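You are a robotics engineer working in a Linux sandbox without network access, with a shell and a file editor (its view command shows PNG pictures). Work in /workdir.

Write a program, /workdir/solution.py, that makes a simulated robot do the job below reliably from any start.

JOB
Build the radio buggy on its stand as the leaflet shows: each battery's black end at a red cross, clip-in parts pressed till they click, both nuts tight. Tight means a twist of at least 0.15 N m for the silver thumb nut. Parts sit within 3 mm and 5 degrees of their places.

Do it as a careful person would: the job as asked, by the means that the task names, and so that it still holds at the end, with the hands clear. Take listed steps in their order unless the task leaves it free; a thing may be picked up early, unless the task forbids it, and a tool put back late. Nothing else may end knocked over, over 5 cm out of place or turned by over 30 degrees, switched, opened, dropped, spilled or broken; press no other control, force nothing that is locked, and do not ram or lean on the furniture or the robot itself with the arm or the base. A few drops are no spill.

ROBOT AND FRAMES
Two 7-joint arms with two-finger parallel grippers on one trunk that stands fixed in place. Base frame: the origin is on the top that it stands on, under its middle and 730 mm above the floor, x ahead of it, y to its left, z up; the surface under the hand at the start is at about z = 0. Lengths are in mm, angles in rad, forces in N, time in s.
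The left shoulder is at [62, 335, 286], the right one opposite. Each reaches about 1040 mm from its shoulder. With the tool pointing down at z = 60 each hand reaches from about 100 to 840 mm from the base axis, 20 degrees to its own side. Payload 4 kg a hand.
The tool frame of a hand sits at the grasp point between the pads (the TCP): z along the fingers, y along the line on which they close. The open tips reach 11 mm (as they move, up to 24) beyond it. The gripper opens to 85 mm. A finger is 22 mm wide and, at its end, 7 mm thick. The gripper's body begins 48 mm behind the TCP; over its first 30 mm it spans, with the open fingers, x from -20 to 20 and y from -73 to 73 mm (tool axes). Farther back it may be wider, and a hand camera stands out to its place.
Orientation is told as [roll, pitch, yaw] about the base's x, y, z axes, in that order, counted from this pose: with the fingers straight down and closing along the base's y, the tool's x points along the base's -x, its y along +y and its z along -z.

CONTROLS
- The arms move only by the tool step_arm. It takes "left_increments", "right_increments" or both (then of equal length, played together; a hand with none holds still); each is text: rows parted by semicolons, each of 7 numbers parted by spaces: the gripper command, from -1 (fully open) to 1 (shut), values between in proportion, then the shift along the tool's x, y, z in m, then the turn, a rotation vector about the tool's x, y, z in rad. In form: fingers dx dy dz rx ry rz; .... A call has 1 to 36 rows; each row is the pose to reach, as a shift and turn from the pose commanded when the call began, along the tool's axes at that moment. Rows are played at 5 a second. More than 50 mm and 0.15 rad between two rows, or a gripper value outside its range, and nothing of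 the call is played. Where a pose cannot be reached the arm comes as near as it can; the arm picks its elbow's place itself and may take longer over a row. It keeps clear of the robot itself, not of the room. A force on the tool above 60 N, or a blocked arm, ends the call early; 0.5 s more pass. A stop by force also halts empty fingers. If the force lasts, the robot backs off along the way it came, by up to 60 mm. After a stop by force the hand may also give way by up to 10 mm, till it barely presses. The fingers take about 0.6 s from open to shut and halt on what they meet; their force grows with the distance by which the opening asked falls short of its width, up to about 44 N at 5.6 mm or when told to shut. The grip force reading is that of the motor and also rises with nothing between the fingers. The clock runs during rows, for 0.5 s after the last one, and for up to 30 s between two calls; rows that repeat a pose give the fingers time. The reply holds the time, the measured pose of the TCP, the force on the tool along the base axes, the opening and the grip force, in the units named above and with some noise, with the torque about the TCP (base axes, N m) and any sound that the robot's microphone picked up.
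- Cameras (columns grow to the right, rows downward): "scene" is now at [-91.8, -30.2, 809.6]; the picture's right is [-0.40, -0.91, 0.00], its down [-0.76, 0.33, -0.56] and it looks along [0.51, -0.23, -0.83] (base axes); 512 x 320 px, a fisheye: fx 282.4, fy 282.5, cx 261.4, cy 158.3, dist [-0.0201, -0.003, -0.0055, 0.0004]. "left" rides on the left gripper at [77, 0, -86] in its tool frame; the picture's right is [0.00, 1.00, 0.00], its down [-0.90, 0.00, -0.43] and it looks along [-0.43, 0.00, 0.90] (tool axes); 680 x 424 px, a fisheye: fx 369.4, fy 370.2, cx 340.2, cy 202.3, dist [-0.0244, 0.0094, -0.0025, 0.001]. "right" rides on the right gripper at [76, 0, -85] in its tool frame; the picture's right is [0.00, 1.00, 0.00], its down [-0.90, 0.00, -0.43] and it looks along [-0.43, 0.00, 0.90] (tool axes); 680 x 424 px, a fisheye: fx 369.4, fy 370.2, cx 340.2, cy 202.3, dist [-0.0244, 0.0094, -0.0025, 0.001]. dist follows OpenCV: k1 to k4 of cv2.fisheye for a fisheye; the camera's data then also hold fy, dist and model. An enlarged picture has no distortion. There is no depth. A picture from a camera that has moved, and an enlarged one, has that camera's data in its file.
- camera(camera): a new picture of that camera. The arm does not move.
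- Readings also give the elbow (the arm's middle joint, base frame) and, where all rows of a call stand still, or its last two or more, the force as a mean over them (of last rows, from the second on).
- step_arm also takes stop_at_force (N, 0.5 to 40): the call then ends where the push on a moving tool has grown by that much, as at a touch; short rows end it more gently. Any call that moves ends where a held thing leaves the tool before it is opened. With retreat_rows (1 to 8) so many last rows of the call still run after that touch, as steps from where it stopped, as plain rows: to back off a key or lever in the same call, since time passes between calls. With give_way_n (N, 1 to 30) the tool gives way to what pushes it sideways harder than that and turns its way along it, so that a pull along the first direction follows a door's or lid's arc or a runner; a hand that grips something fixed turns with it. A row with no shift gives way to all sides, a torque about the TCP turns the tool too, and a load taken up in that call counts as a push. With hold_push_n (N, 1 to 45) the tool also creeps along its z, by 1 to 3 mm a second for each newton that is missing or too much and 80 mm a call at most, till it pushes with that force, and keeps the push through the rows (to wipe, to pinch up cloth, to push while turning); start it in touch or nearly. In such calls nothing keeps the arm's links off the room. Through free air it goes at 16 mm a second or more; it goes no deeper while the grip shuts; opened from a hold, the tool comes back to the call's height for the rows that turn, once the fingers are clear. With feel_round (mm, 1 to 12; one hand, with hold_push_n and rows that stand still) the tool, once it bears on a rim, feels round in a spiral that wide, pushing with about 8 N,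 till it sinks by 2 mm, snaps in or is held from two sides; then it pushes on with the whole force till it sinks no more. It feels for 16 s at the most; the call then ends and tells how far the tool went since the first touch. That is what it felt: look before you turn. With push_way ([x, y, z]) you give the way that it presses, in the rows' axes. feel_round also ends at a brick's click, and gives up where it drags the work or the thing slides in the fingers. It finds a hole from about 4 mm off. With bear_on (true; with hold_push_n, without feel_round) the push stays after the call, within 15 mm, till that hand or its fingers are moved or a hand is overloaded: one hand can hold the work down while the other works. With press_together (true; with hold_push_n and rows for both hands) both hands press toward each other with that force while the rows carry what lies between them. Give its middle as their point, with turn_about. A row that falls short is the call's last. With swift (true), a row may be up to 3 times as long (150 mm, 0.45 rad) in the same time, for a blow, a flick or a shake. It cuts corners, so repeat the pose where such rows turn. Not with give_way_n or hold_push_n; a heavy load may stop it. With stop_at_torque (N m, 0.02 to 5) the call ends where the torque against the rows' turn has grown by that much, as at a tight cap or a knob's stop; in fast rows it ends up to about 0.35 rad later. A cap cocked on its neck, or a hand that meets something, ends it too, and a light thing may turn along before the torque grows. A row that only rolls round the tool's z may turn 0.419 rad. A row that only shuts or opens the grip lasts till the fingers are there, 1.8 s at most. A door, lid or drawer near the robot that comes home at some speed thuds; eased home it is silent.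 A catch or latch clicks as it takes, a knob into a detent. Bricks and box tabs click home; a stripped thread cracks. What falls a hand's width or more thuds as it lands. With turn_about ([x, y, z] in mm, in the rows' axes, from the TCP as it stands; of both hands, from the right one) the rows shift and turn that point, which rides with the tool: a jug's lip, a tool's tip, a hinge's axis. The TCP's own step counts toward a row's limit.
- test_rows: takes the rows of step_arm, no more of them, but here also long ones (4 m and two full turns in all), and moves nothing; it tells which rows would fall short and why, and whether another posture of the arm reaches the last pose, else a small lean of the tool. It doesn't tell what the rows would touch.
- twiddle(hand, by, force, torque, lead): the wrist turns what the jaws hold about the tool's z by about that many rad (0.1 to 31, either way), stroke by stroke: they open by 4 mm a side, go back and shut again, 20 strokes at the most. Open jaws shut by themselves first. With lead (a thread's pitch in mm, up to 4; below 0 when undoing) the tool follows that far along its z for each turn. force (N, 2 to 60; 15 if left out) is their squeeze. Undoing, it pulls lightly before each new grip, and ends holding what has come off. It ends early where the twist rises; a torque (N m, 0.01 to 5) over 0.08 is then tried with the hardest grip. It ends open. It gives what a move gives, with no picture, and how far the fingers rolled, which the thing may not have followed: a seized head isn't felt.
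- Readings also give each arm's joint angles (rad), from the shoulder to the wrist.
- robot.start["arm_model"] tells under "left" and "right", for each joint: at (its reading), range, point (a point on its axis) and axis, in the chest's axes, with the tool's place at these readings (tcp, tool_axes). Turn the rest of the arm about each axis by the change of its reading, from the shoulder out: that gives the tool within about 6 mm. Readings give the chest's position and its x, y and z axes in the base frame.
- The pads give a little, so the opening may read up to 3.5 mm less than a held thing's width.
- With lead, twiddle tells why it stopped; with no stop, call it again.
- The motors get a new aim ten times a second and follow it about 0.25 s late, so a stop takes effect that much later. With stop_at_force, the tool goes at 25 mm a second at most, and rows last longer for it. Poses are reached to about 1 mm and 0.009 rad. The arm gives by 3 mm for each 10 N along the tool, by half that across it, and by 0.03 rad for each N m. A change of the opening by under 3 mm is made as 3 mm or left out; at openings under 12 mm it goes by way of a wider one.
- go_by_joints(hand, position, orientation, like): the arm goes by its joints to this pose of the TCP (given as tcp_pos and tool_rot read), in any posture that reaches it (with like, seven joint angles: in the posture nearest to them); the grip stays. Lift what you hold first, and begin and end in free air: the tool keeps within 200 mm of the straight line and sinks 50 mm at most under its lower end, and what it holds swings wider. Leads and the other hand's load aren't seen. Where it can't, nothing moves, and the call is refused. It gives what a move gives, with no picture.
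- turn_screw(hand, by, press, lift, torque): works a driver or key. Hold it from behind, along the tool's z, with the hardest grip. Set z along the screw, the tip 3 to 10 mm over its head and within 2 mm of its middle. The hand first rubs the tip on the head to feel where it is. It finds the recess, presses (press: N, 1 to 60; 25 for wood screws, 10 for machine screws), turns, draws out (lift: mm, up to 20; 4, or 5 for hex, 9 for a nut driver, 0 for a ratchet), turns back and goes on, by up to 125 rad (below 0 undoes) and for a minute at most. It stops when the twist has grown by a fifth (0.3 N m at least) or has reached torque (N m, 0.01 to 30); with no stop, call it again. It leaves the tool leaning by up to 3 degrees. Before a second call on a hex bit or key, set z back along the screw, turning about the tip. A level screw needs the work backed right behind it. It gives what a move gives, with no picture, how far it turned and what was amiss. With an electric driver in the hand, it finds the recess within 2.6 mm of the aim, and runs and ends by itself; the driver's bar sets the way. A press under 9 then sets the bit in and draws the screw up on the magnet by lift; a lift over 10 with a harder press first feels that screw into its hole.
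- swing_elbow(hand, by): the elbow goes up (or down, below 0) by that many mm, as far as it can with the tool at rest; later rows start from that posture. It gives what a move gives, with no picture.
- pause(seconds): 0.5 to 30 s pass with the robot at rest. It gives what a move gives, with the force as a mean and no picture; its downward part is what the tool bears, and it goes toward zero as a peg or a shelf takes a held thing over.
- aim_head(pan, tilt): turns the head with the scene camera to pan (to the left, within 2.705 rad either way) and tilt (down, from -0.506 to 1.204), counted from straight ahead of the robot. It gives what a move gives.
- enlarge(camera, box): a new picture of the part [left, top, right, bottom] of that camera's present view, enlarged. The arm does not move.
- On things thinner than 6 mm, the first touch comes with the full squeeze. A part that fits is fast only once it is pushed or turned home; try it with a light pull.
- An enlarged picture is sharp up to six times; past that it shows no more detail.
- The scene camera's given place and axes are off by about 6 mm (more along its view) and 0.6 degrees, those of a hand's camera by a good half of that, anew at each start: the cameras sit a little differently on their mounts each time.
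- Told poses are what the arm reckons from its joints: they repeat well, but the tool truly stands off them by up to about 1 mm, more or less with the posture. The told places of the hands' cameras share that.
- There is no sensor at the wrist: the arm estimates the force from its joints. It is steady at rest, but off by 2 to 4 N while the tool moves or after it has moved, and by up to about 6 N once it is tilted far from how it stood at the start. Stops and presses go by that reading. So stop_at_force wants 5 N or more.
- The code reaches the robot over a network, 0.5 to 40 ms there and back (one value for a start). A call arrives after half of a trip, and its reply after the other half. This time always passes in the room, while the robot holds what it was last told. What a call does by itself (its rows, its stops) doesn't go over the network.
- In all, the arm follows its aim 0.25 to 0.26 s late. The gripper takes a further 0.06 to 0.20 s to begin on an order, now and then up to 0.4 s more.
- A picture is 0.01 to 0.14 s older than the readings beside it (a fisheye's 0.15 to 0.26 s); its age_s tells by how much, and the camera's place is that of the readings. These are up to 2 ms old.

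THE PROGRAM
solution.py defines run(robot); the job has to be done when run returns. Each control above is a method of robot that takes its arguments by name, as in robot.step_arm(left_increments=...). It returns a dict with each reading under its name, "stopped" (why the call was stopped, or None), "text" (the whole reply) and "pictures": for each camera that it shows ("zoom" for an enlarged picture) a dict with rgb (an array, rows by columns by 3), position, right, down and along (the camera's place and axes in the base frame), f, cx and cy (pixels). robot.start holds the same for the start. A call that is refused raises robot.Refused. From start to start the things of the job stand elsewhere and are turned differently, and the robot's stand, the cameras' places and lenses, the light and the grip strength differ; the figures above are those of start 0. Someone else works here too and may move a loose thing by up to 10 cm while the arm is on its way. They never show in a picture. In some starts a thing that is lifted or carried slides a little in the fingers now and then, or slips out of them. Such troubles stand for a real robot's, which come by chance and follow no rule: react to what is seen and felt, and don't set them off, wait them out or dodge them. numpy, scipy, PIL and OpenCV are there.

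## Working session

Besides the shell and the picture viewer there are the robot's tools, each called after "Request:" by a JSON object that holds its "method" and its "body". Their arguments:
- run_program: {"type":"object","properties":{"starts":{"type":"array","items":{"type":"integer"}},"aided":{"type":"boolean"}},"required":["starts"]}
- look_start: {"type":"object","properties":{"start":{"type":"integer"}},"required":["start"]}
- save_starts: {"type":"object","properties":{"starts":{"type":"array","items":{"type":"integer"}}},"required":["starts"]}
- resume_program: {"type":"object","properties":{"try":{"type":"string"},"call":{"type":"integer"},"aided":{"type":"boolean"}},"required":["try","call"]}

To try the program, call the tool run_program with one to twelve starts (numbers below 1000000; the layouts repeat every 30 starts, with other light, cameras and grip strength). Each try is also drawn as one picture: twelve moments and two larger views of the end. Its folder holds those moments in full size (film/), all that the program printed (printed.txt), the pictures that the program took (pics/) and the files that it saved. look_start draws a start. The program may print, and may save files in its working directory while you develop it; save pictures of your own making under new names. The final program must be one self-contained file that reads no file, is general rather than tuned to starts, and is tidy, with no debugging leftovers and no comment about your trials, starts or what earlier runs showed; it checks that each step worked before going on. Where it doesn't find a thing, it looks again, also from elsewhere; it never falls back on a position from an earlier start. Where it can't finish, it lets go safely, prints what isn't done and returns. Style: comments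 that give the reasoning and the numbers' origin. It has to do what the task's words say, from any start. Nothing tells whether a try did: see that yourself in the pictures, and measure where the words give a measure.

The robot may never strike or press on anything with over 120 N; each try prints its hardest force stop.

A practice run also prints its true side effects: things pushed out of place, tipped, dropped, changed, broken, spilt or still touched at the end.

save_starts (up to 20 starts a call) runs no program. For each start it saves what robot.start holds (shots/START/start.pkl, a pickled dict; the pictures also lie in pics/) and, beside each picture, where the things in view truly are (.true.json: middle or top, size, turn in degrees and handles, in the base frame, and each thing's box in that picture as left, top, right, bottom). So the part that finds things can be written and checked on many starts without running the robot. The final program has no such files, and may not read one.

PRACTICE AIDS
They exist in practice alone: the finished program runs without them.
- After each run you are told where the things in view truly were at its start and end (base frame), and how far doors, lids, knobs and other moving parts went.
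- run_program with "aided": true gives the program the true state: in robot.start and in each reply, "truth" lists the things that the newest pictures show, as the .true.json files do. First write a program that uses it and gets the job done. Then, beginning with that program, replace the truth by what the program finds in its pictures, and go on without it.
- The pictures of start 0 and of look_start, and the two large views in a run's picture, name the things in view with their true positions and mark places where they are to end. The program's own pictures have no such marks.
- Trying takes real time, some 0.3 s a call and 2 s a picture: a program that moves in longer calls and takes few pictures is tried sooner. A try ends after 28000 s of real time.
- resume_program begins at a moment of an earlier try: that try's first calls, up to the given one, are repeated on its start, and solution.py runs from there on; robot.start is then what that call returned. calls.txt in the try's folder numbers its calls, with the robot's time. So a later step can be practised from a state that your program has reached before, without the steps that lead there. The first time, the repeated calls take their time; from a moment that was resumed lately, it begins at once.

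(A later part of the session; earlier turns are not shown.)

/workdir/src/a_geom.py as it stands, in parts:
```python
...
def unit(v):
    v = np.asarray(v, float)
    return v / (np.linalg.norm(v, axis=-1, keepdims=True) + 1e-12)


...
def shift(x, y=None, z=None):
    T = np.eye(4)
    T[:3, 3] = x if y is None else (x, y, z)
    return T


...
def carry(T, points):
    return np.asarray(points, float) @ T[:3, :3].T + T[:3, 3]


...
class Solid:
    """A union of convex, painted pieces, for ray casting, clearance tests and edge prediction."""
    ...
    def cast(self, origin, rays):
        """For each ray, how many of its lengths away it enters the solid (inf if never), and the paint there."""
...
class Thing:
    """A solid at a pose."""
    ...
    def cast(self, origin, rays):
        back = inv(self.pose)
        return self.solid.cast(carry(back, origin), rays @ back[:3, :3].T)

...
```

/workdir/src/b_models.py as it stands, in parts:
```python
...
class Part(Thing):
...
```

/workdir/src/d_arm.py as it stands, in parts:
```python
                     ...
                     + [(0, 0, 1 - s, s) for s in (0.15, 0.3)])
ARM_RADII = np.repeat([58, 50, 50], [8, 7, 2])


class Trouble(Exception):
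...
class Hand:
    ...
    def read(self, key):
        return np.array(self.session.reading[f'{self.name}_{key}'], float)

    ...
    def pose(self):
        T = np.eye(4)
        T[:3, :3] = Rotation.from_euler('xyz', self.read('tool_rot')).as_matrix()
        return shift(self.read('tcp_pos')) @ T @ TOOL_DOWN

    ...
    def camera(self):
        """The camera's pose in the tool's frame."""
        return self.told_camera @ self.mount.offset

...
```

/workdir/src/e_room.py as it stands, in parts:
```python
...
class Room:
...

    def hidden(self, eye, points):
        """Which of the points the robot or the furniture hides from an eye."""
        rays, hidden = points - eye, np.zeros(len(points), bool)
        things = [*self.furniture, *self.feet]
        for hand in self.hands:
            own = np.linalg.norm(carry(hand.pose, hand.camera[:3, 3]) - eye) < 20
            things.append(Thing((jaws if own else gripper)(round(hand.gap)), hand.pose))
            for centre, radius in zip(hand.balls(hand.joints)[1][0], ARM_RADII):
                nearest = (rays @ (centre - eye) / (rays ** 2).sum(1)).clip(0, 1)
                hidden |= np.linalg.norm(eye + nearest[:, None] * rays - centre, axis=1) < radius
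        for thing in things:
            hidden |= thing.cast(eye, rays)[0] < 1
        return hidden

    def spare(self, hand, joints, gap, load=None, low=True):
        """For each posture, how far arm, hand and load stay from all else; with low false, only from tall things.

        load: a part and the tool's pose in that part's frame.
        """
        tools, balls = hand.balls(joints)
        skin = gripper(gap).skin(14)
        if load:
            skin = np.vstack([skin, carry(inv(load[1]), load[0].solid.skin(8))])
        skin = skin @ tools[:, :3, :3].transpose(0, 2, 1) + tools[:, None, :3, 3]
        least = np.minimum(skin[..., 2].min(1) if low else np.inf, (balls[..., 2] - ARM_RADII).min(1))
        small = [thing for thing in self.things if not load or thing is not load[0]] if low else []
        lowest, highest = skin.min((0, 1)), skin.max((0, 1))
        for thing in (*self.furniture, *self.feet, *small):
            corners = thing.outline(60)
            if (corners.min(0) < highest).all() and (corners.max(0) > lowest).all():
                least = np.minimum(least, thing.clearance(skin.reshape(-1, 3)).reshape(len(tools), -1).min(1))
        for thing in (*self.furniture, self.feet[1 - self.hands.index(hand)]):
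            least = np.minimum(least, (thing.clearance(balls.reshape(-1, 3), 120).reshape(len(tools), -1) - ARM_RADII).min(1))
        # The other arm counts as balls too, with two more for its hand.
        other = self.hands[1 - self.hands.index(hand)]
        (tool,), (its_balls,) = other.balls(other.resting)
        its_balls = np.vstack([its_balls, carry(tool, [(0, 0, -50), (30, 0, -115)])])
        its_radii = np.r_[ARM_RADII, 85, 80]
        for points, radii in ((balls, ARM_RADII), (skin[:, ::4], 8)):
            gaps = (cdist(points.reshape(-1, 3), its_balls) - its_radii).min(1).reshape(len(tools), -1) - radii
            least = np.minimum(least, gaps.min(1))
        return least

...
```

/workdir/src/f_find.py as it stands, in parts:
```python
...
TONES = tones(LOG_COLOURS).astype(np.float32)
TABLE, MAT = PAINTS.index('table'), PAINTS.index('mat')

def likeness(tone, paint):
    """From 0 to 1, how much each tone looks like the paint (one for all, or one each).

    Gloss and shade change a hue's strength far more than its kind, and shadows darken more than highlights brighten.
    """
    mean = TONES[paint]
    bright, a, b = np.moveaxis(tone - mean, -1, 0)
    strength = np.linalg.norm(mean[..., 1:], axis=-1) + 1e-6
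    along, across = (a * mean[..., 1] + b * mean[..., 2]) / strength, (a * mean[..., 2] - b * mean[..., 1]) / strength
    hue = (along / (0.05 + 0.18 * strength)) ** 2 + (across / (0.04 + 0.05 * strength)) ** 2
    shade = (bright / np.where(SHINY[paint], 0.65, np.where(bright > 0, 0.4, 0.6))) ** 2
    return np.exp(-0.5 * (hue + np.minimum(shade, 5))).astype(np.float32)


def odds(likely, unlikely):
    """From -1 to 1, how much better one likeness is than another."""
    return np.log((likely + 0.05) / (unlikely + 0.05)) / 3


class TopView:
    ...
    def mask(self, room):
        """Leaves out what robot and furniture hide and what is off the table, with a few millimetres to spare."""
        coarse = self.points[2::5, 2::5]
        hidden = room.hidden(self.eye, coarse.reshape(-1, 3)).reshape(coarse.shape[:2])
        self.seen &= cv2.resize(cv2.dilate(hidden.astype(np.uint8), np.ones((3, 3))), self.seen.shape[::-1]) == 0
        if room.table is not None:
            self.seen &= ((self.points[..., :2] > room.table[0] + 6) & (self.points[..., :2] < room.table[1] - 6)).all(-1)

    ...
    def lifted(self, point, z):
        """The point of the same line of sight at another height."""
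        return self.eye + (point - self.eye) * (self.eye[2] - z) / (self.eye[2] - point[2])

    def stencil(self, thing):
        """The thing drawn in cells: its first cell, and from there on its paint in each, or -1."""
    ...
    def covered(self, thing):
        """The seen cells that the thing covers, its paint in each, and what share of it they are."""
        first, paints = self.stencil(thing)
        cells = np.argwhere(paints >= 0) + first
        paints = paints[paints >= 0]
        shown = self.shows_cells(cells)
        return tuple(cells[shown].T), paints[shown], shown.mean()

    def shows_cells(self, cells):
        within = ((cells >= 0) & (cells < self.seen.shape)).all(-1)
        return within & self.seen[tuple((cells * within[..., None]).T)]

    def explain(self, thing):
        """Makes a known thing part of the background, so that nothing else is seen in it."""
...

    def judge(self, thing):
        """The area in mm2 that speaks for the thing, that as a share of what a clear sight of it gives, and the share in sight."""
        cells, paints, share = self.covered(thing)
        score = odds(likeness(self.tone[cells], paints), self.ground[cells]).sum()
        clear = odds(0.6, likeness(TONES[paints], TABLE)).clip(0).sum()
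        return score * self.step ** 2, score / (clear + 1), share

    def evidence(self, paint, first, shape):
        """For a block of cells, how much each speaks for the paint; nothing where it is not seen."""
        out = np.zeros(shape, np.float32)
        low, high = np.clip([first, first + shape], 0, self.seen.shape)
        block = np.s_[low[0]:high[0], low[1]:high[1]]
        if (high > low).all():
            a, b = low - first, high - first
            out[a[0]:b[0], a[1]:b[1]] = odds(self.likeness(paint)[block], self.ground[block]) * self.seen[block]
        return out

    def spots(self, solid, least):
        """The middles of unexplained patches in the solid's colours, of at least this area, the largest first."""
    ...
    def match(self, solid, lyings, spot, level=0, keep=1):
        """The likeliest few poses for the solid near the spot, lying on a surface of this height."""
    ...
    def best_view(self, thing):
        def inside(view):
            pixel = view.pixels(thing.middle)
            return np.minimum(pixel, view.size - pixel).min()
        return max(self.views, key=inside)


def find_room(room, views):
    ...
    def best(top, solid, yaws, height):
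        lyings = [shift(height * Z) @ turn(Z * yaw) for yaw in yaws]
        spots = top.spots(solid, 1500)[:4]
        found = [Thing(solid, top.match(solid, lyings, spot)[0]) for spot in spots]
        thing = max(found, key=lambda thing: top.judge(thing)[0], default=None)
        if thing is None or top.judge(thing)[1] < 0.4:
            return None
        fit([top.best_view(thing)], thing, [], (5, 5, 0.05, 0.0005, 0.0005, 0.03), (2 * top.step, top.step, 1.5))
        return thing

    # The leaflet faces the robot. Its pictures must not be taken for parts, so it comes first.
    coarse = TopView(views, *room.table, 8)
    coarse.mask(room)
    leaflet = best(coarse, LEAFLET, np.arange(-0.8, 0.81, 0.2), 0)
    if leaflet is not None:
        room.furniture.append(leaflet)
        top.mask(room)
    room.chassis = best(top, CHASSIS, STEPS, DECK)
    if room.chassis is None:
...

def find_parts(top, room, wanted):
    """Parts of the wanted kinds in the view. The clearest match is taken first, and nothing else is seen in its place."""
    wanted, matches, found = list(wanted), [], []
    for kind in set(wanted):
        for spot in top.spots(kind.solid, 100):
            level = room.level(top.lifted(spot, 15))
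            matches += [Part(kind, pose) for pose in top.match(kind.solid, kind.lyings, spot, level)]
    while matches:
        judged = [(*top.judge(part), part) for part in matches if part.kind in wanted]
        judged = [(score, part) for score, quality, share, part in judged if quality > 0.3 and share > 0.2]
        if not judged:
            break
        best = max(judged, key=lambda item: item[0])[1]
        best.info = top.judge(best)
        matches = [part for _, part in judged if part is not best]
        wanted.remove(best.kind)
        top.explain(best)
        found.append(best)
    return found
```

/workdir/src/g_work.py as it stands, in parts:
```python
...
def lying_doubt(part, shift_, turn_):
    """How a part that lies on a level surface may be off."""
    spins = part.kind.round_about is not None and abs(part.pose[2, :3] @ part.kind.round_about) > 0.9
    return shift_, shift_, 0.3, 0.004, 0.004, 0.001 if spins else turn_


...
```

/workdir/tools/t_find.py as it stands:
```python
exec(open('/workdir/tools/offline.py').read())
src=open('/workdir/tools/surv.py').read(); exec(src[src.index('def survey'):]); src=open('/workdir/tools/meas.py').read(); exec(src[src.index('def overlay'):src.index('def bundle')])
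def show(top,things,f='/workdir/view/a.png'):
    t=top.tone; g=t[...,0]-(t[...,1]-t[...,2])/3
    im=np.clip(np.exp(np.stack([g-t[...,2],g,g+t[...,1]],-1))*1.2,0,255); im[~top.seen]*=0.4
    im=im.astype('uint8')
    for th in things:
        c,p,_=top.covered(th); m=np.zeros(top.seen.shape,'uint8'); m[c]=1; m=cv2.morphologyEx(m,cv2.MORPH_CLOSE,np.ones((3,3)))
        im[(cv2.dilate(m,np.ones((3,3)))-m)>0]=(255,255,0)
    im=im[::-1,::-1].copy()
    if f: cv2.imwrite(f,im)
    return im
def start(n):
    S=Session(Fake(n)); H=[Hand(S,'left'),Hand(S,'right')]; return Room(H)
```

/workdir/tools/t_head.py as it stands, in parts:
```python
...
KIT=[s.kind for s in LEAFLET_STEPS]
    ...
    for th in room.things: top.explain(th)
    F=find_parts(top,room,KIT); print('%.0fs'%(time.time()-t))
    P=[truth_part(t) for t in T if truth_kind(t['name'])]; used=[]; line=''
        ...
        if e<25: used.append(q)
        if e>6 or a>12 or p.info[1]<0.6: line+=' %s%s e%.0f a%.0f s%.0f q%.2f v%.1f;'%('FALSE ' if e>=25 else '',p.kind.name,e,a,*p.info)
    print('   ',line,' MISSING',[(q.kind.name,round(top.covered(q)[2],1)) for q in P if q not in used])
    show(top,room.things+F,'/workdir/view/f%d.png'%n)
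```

View /workdir/view/a.png

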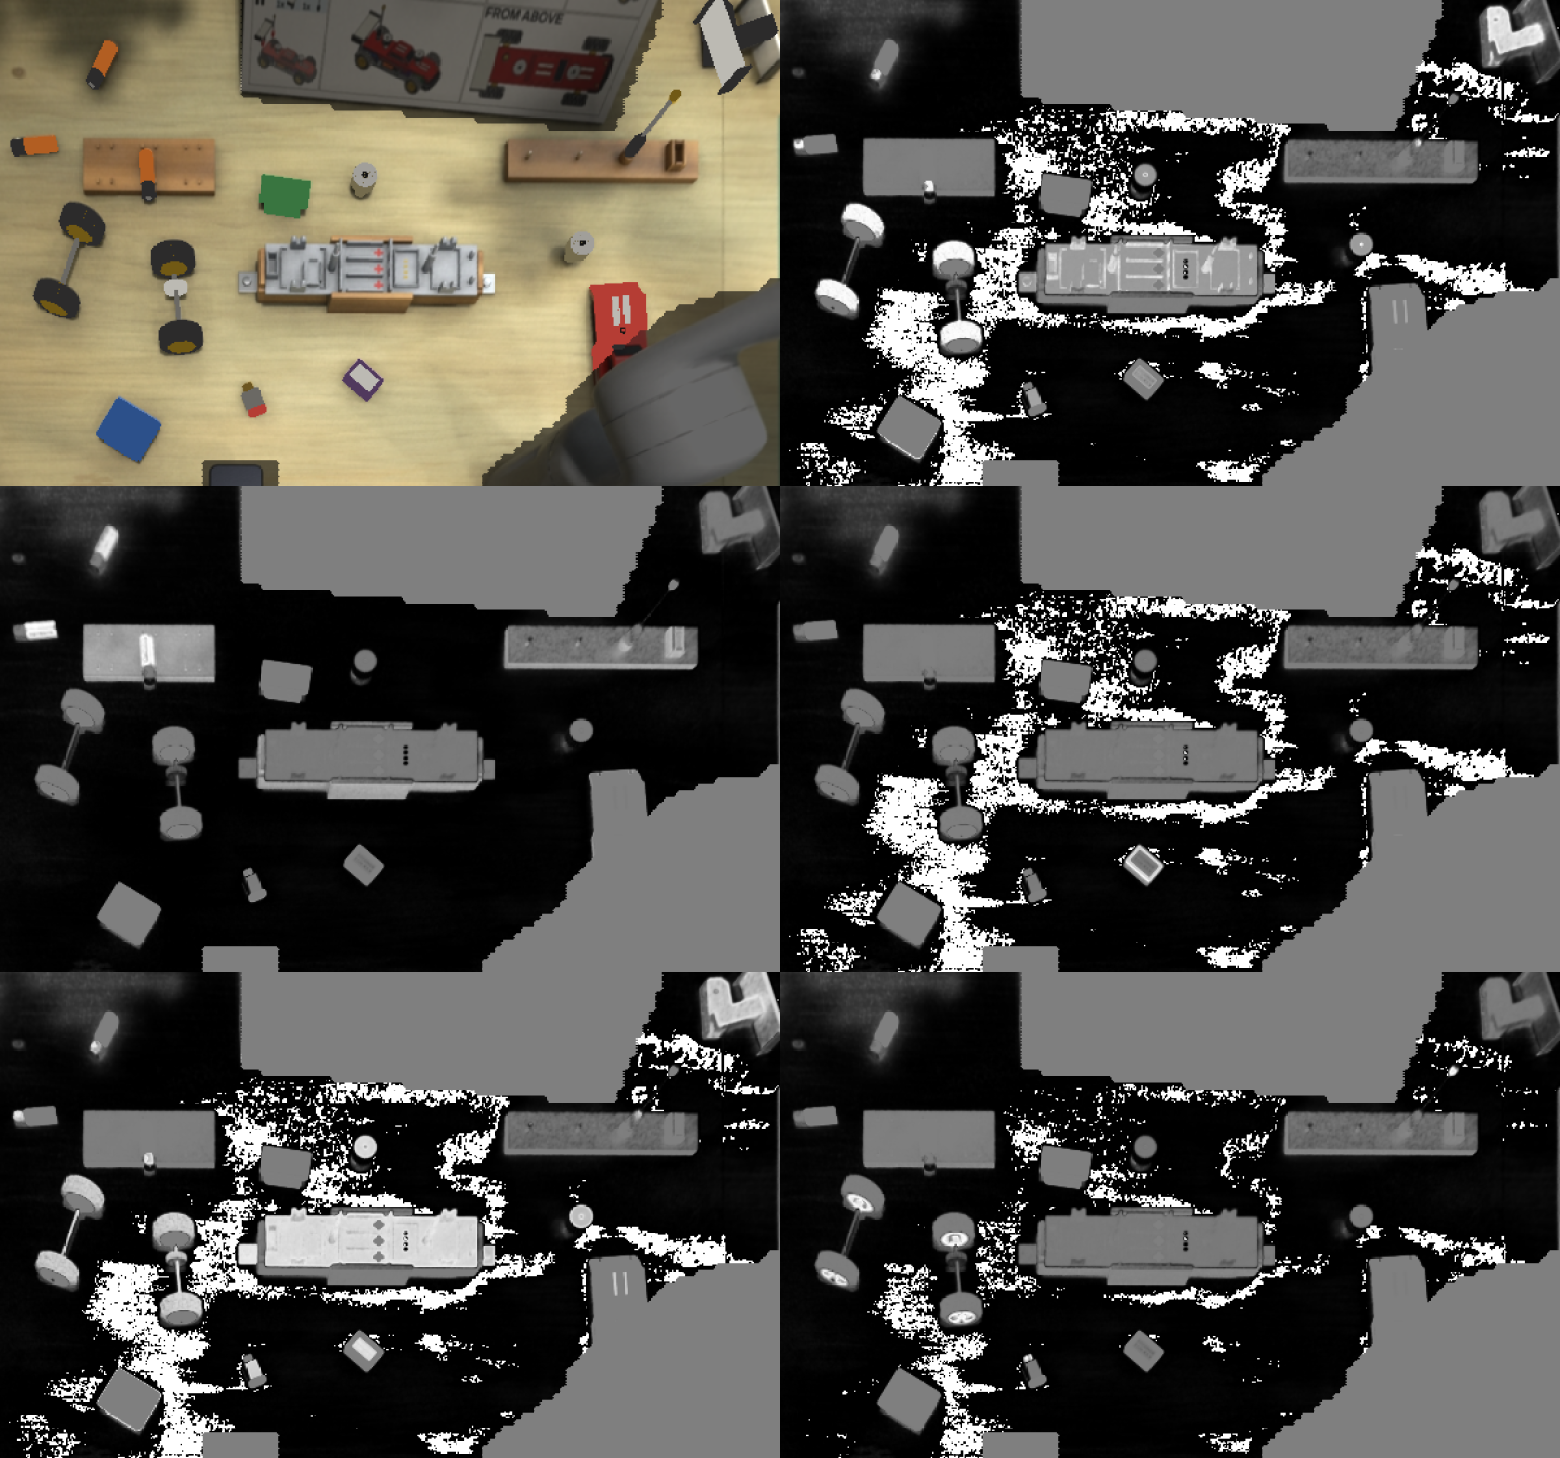

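```bash
cd /workdir && python3 - <<'E'
s=open('/workdir/src/e_room.py').read()
old=s[s.index("    def hidden(self"):s.index("    def spare(self")]
new='''    def screens(self, eye):
        """What may stand between an eye and the table: the furniture and the robot."""
        things = [*self.furniture, *self.feet]
        for hand in self.hands:
            own = np.linalg.norm(carry(hand.pose, hand.camera[:3, 3]) - eye) < 20
            balls = hand.balls(hand.joints)[1][0][:, None] + ARM_RADII[:, None, None] * BALL
            links = [(np.vstack([balls[a], balls[b]]), 'robot') for a, b in ((0, 7), (8, 14), (14, 16))]
            things += [Thing((jaws if own else gripper)(round(hand.gap)), hand.pose), Thing(Solid(links), np.eye(4))]
        return things

'''
s=s.replace(old,new)
open('/workdir/src/e_room.py','w').write(s)
s=open('/workdir/src/d_arm.py').read()
s=s.replace('''ARM_RADII = np.repeat([58, 50, 50], [8, 7, 2])
''','''ARM_RADII = np.repeat([58, 50, 50], [8, 7, 2])
BALL = unit([v for v in itertools.product((-1, 0, 1), repeat=3) if any(v)])
''')
open('/workdir/src/d_arm.py','w').write(s)
s=open('/workdir/src/f_find.py').read()
old=s[s.index("def likeness("):s.index("def odds(")]
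new='''# Gloss and shade change the strength of a hue far more than its kind; neutral paints take on some of the table's.
HUES = unit(TONES[:, 1:] + 0.15 * TONES[TABLE, 1:]).astype(np.float32)
SPREADS = (np.array([0.08, 0.04]) + np.linalg.norm(TONES[:, 1:], axis=1)[:, None] * (0.17, 0.05)).astype(np.float32)
SPREADS[[TABLE, MAT]] = 0.075, 0.05


def likeness(tone, paint):
    """From 0 to 1, how much each tone looks like the paint (one for all, or one each)."""
    bright, a, b = np.moveaxis(tone - TONES[paint], -1, 0)
    (c, s), (along, across) = HUES[paint].T, SPREADS[paint].T
    hue = ((a * c + b * s) / along) ** 2 + ((a * s - b * c) / across) ** 2
    # Shadows darken more than highlights brighten, and brightness alone rules nothing out.
    shade = (bright / np.where(SHINY[paint] | (bright < 0), 0.65, 0.45)) ** 2
    return np.exp(-0.5 * (hue + np.minimum(shade, 5))).astype(np.float32)


'''
s=s.replace('\n\n'+old,'\n'+new)
old=s[s.index("        coarse = self.points[2::5"):s.index("        if room.table is not None")]
new='''        coarse, screens = self.points[2::5, 2::5], room.screens(self.eye)
        hidden = np.any([thing.cast(self.eye, coarse.reshape(-1, 3) - self.eye)[0] < 1 for thing in screens], axis=0)
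        hidden = cv2.dilate(hidden.reshape(coarse.shape[:2]).astype(np.uint8), np.ones((3, 3)))
        self.seen &= cv2.resize(hidden, self.seen.shape[::-1]) == 0
        for view in self.views:
            view.cover = screens
'''
s=s.replace(old,new)
old=s[s.index("    def judge("):s.index("    def evidence(")]
new='''    def judge(self, thing):
        cells, paints, share = self.covered(thing)
        score = odds(likeness(self.tone[cells], paints), self.ground[cells]).sum()
        clear = odds(0.6, likeness(TONES[paints], TABLE)).clip(0).sum()
        first, paints = self.stencil(thing)
        area = np.pad(paints >= 0, 4).astype(np.uint8)
        ring = np.argwhere(cv2.dilate(area, np.ones((7, 7))) > cv2.dilate(area, np.ones((3, 3)))) + first - 4
        strange = self.ground[tuple(ring[self.shows_cells(ring)].T)] < 0.08
        return (score - 0.5 * strange.sum()) * self.step ** 2, score / (clear + 1), share, strange.sum() / (len(strange) + 1)

'''
s=s.replace(old,new)
old=s[s.index("        found = [Thing(solid, top.match(solid, lyings, spot)[0])"):s.index("    # The leaflet faces")]
new='''        found = [Thing(solid, pose) for spot in spots for pose in top.match(solid, lyings, spot, keep=2)]
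        found = [(fit([top.best_view(thing)], thing, [], (5, 5, 0.05, 0.0005, 0.0005, 0.03), (2 * top.step, top.step, 1.5)), thing)
                 for thing in found if top.judge(thing)[1] > 0.3]
        if DBG: print([(round(s, 2), np.round(top.judge(t), 2).tolist()) for s, t in found])
        return max(found, key=lambda item: item[0] * top.judge(item[1])[0], default=(0, None))[1]

'''
s=s.replace(old,new)
old=s[s.index("def find_parts("):]
new='''def find_parts(top, room, wanted, guesses=()):
    """Parts of the wanted kinds in the view. The clearest match is taken first, and nothing else is seen in its place."""
    wanted, matches, found = list(wanted), [], []
    for kind in set(wanted):
        for spot in top.spots(kind.solid, 100):
            level = room.level(top.lifted(spot, 15))
            matches += [Part(kind, pose) for pose in top.match(kind.solid, kind.lyings, spot, level, keep=2)]
    matches = [part for part in matches if top.judge(part)[1] > 0.2] + list(guesses)
    for part in matches:
        part.support = fit([top.best_view(part)], part, [room.chassis, *room.racks], lying_doubt(part, 2, 0.05), (3, 1.5))
    while matches:
        judged = [(*top.judge(part), part) for part in matches if part.kind in wanted]
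        judged = [(score * part.support, part) for score, quality, share, strange, part in judged if (quality > 0.25 or part in guesses) and share > 0.2 and strange < 0.5]
        if not judged:
            break
        best = max(judged, key=lambda item: item[0])[1]
        best.info = *top.judge(best), best.support
        matches = [part for _, part in judged if part is not best]
        wanted.remove(best.kind)
        top.explain(best)
        found.append(best)
    return found
'''
s=s.replace(old,new)
open('/workdir/src/f_find.py','w').write(s)
s=open('/workdir/tools/t_head.py').read()
s=s.replace("F=find_parts(top,room,KIT)","F=find_parts(top,room,KIT,[Part(AERIAL,r.pose@shift(0,0,12)) for r in room.racks if r.solid is AERIAL_RACK])").replace("q%.2f v%.1f;","q%.2f v%.1f r%.2f E%.2f;").replace("if e>6 or a>12 or p.info[1]<0.6:","if e>14 or a>12 or p.info[1]<0.45 or p.info[4]<0.7:").replace("round(top.covered(q)[2],1)","round(float(top.covered(q)[2]),1)").replace("KIT=[","DBG=0\nKIT=[")
open('/workdir/tools/t_head.py','w').write(s)
E
sed -i 's/DBG=0/DBG=1/' tools/t_head.py; python3 tools/t_head.py 0 4 17; sed -i 's/DBG=1/DBG=0/' tools/t_head.py
```

```text
[(0.72, [67213.98, 0.8, 0.33, 0.0]), (0.27, [52968.52, 0.73, 0.33, 0.28])]
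[(0.72, [15027.53, 0.8, 1.0, 0.02]), (0.43, [14685.65, 0.78, 1.0, 0.02])]
[(0.61, [8010.11, 0.88, 1.0, 0.07]), (0.61, [8010.11, 0.88, 1.0, 0.07]), (0.38, [4805.92, 0.54, 0.99, 0.22]), (0.38, [4810.82, 0.54, 0.99, 0.22])]
[(0.57, [8646.39, 0.87, 1.0, 0.03]), (0.54, [8551.49, 0.86, 1.0, 0.03])]
0 True off [-13.   6.] table [720.71 576.33] (0 0 -0°) (-2 -6 180°) (-3 69 180°) (-3 -5 -0°) 3s 29s
     bumper e9 a179 s1115 q0.62 v1.0 r0.00 E0.61; body e22 a90 s578 q0.30 v0.2 r0.31 E0.74; FALSE motor e698 a179 s218 q0.40 v1.0 r0.40 E0.49; FALSE aerial e70 a0 s-678 q-1.10 v1.0 r0.00 E0.09;  MISSING [('motor', 1.0), ('battery', 1.0), ('aerial', 1.0), ('wing', 1.0)]
[(0.5, [70002.12, 0.86, 0.31, 0.08]), (0.17, [56663.05, 0.79, 0.3, 0.28])]
[(0.82, [16233.91, 0.85, 1.0, 0.0]), (0.53, [15754.66, 0.81, 1.0, 0.0])]
[(0.88, [8666.38, 0.94, 1.0, 0.01]), (0.88, [8671.68, 0.94, 1.0, 0.01]), (0.49, [4135.17, 0.53, 0.86, 0.13]), (0.48, [4135.17, 0.53, 0.86, 0.13])]
[(0.69, [6607.01, 0.69, 0.98, 0.07]), (0.69, [6571.18, 0.68, 0.98, 0.07])]
4 True off [3. 7.] table [738.03 589.92] (0 0 -0°) (1 -2 180°) (-2 67 180°) 2s 22s
     wing e4 a177 s1944 q0.49 v1.0 r0.20 E0.84; battery e3 a5 s341 q0.41 v1.0 r0.02 E0.79; FALSE aerial e66 a1 s-286 q-0.78 v0.6 r0.00 E0.36;  MISSING [('motor', 1.0), ('bumper', 1.0), ('aerial', 1.0)]
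[(0.32, [66484.08, 0.87, 0.32, 0.23]), (0.44, [56087.06, 0.59, 0.42, 0.21])]
[(0.8, [13471.56, 0.74, 1.0, 0.04]), (0.55, [13190.39, 0.73, 1.0, 0.04])]
[(0.86, [8728.13, 1.0, 0.99, 0.08]), (0.85, [8733.72, 1.0, 0.99, 0.08]), (0.6, [2823.15, 0.69, 0.44, 0.0]), (0.61, [2823.15, 0.69, 0.44, 0.0])]
[(0.84, [3076.46, 0.81, 0.38, 0.0]), (0.83, [3036.48, 0.8, 0.38, 0.0])]
17 True off [-0. -4.] table [730.08 582.77] (0 0 0°) (-3 -3 1°) (2 -4 1°) (-30 16 -4°) 2s 17s
     bumper e3 a180 s963 q0.58 v1.0 r0.00 E0.98; motor e7 a90 s302 q0.50 v1.0 r0.00 E0.90;  MISSING [('body', 0.0), ('battery', 0.3), ('thumb nut', 0.9), ('thumb nut', 0.0), ('aerial', 0.0), ('wing', 0.0)]
```

```bash
cd /workdir && ls -la . src tools && wc -l src/*.py
```

```text
.:
total 44
drwxr-xr-x  9 agent agent 4096 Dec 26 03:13 .
drwxr-xr-x 22 root  root  4096 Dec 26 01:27 ..
drwxr-xr-x  2 agent agent 4096 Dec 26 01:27 pics
drwxr-xr-x 43 agent agent 4096 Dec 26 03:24 runs
drwxr-xr-x 22 agent agent 4096 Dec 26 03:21 shots
-rw-r--r--  1 agent agent  510 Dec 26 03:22 solution.py
drwxr-xr-x  2 agent agent 4096 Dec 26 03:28 src
drwxr-xr-x  3 agent agent 4096 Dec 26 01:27 start0
drwxr-xr-x  2 agent agent 4096 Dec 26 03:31 tools
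drwxr-xr-x  2 agent agent 4096 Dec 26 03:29 view

src:
total 108
drwxr-xr-x 2 agent agent  4096 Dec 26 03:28 .
drwxr-xr-x 9 agent agent  4096 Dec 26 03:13 ..
-rw-r--r-- 1 agent agent  9274 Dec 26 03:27 a_geom.py
-rw-r--r-- 1 agent agent 13756 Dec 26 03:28 b_models.py
-rw-r--r-- 1 agent agent 11306 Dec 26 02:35 c_vision.py
-rw-r--r-- 1 agent agent 10829 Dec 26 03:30 d_arm.py
-rw-r--r-- 1 agent agent 18090 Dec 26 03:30 e_room.py
-rw-r--r-- 1 agent agent 12876 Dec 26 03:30 f_find.py
-rw-r--r-- 1 agent agent 12164 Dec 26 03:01 g_work.py

tools:
total 120
drwxr-xr-x 2 agent agent 4096 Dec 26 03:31 .
drwxr-xr-x 9 agent agent 4096 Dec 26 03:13 ..
-rw-r--r-- 1 agent agent 1987 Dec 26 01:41 ba.py
-rw-r--r-- 1 agent agent 5851 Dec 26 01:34 base.py
-rw-r--r-- 1 agent agent 2404 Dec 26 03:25 colours.py
-rw-r--r-- 1 agent agent 4098 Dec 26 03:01 dev.py
-rwxr-xr-x 1 agent agent  227 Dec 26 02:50 lg.sh
-rw-r--r-- 1 agent agent  861 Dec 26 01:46 m2.py
-rw-r--r-- 1 agent agent 3221 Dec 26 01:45 m_ch.py
-rw-r--r-- 1 agent agent 6789 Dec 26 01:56 m_parts.py
-rw-r--r-- 1 agent agent 3382 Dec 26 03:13 main_aided.py
-rw-r--r-- 1 agent agent 4462 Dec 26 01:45 meas.py
-rwxr-xr-x 1 agent agent  630 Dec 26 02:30 mk.sh
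-rw-r--r-- 1 agent agent  617 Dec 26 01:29 mont.py
-rw-r--r-- 1 agent agent 1907 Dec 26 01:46 o2.py
-rw-r--r-- 1 agent agent  639 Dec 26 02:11 offline.py
-rw-r--r-- 1 agent agent 1269 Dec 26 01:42 ortho.py
-rw-r--r-- 1 agent agent 1158 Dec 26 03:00 probe.py
-rw-r--r-- 1 agent agent 1462 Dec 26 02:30 shown.py
-rw-r--r-- 1 agent agent  751 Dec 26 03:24 surv.py
-rw-r--r-- 1 agent agent  812 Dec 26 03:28 t_find.py
-rw-r--r-- 1 agent agent 1498 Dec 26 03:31 t_head.py
-rw-r--r-- 1 agent agent 1326 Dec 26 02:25 t_plan.py
-rw-r--r-- 1 agent agent 1613 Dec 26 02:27 t_stage.py
-rw-r--r-- 1 agent agent  846 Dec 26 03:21 tab.py
-rw-r--r-- 1 agent agent 1727 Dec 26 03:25 truth.py
  222 src/a_geom.py
  230 src/b_models.py
  220 src/c_vision.py
  221 src/d_arm.py
  335 src/e_room.py
  233 src/f_find.py
  240 src/g_work.py
 1701 total
```

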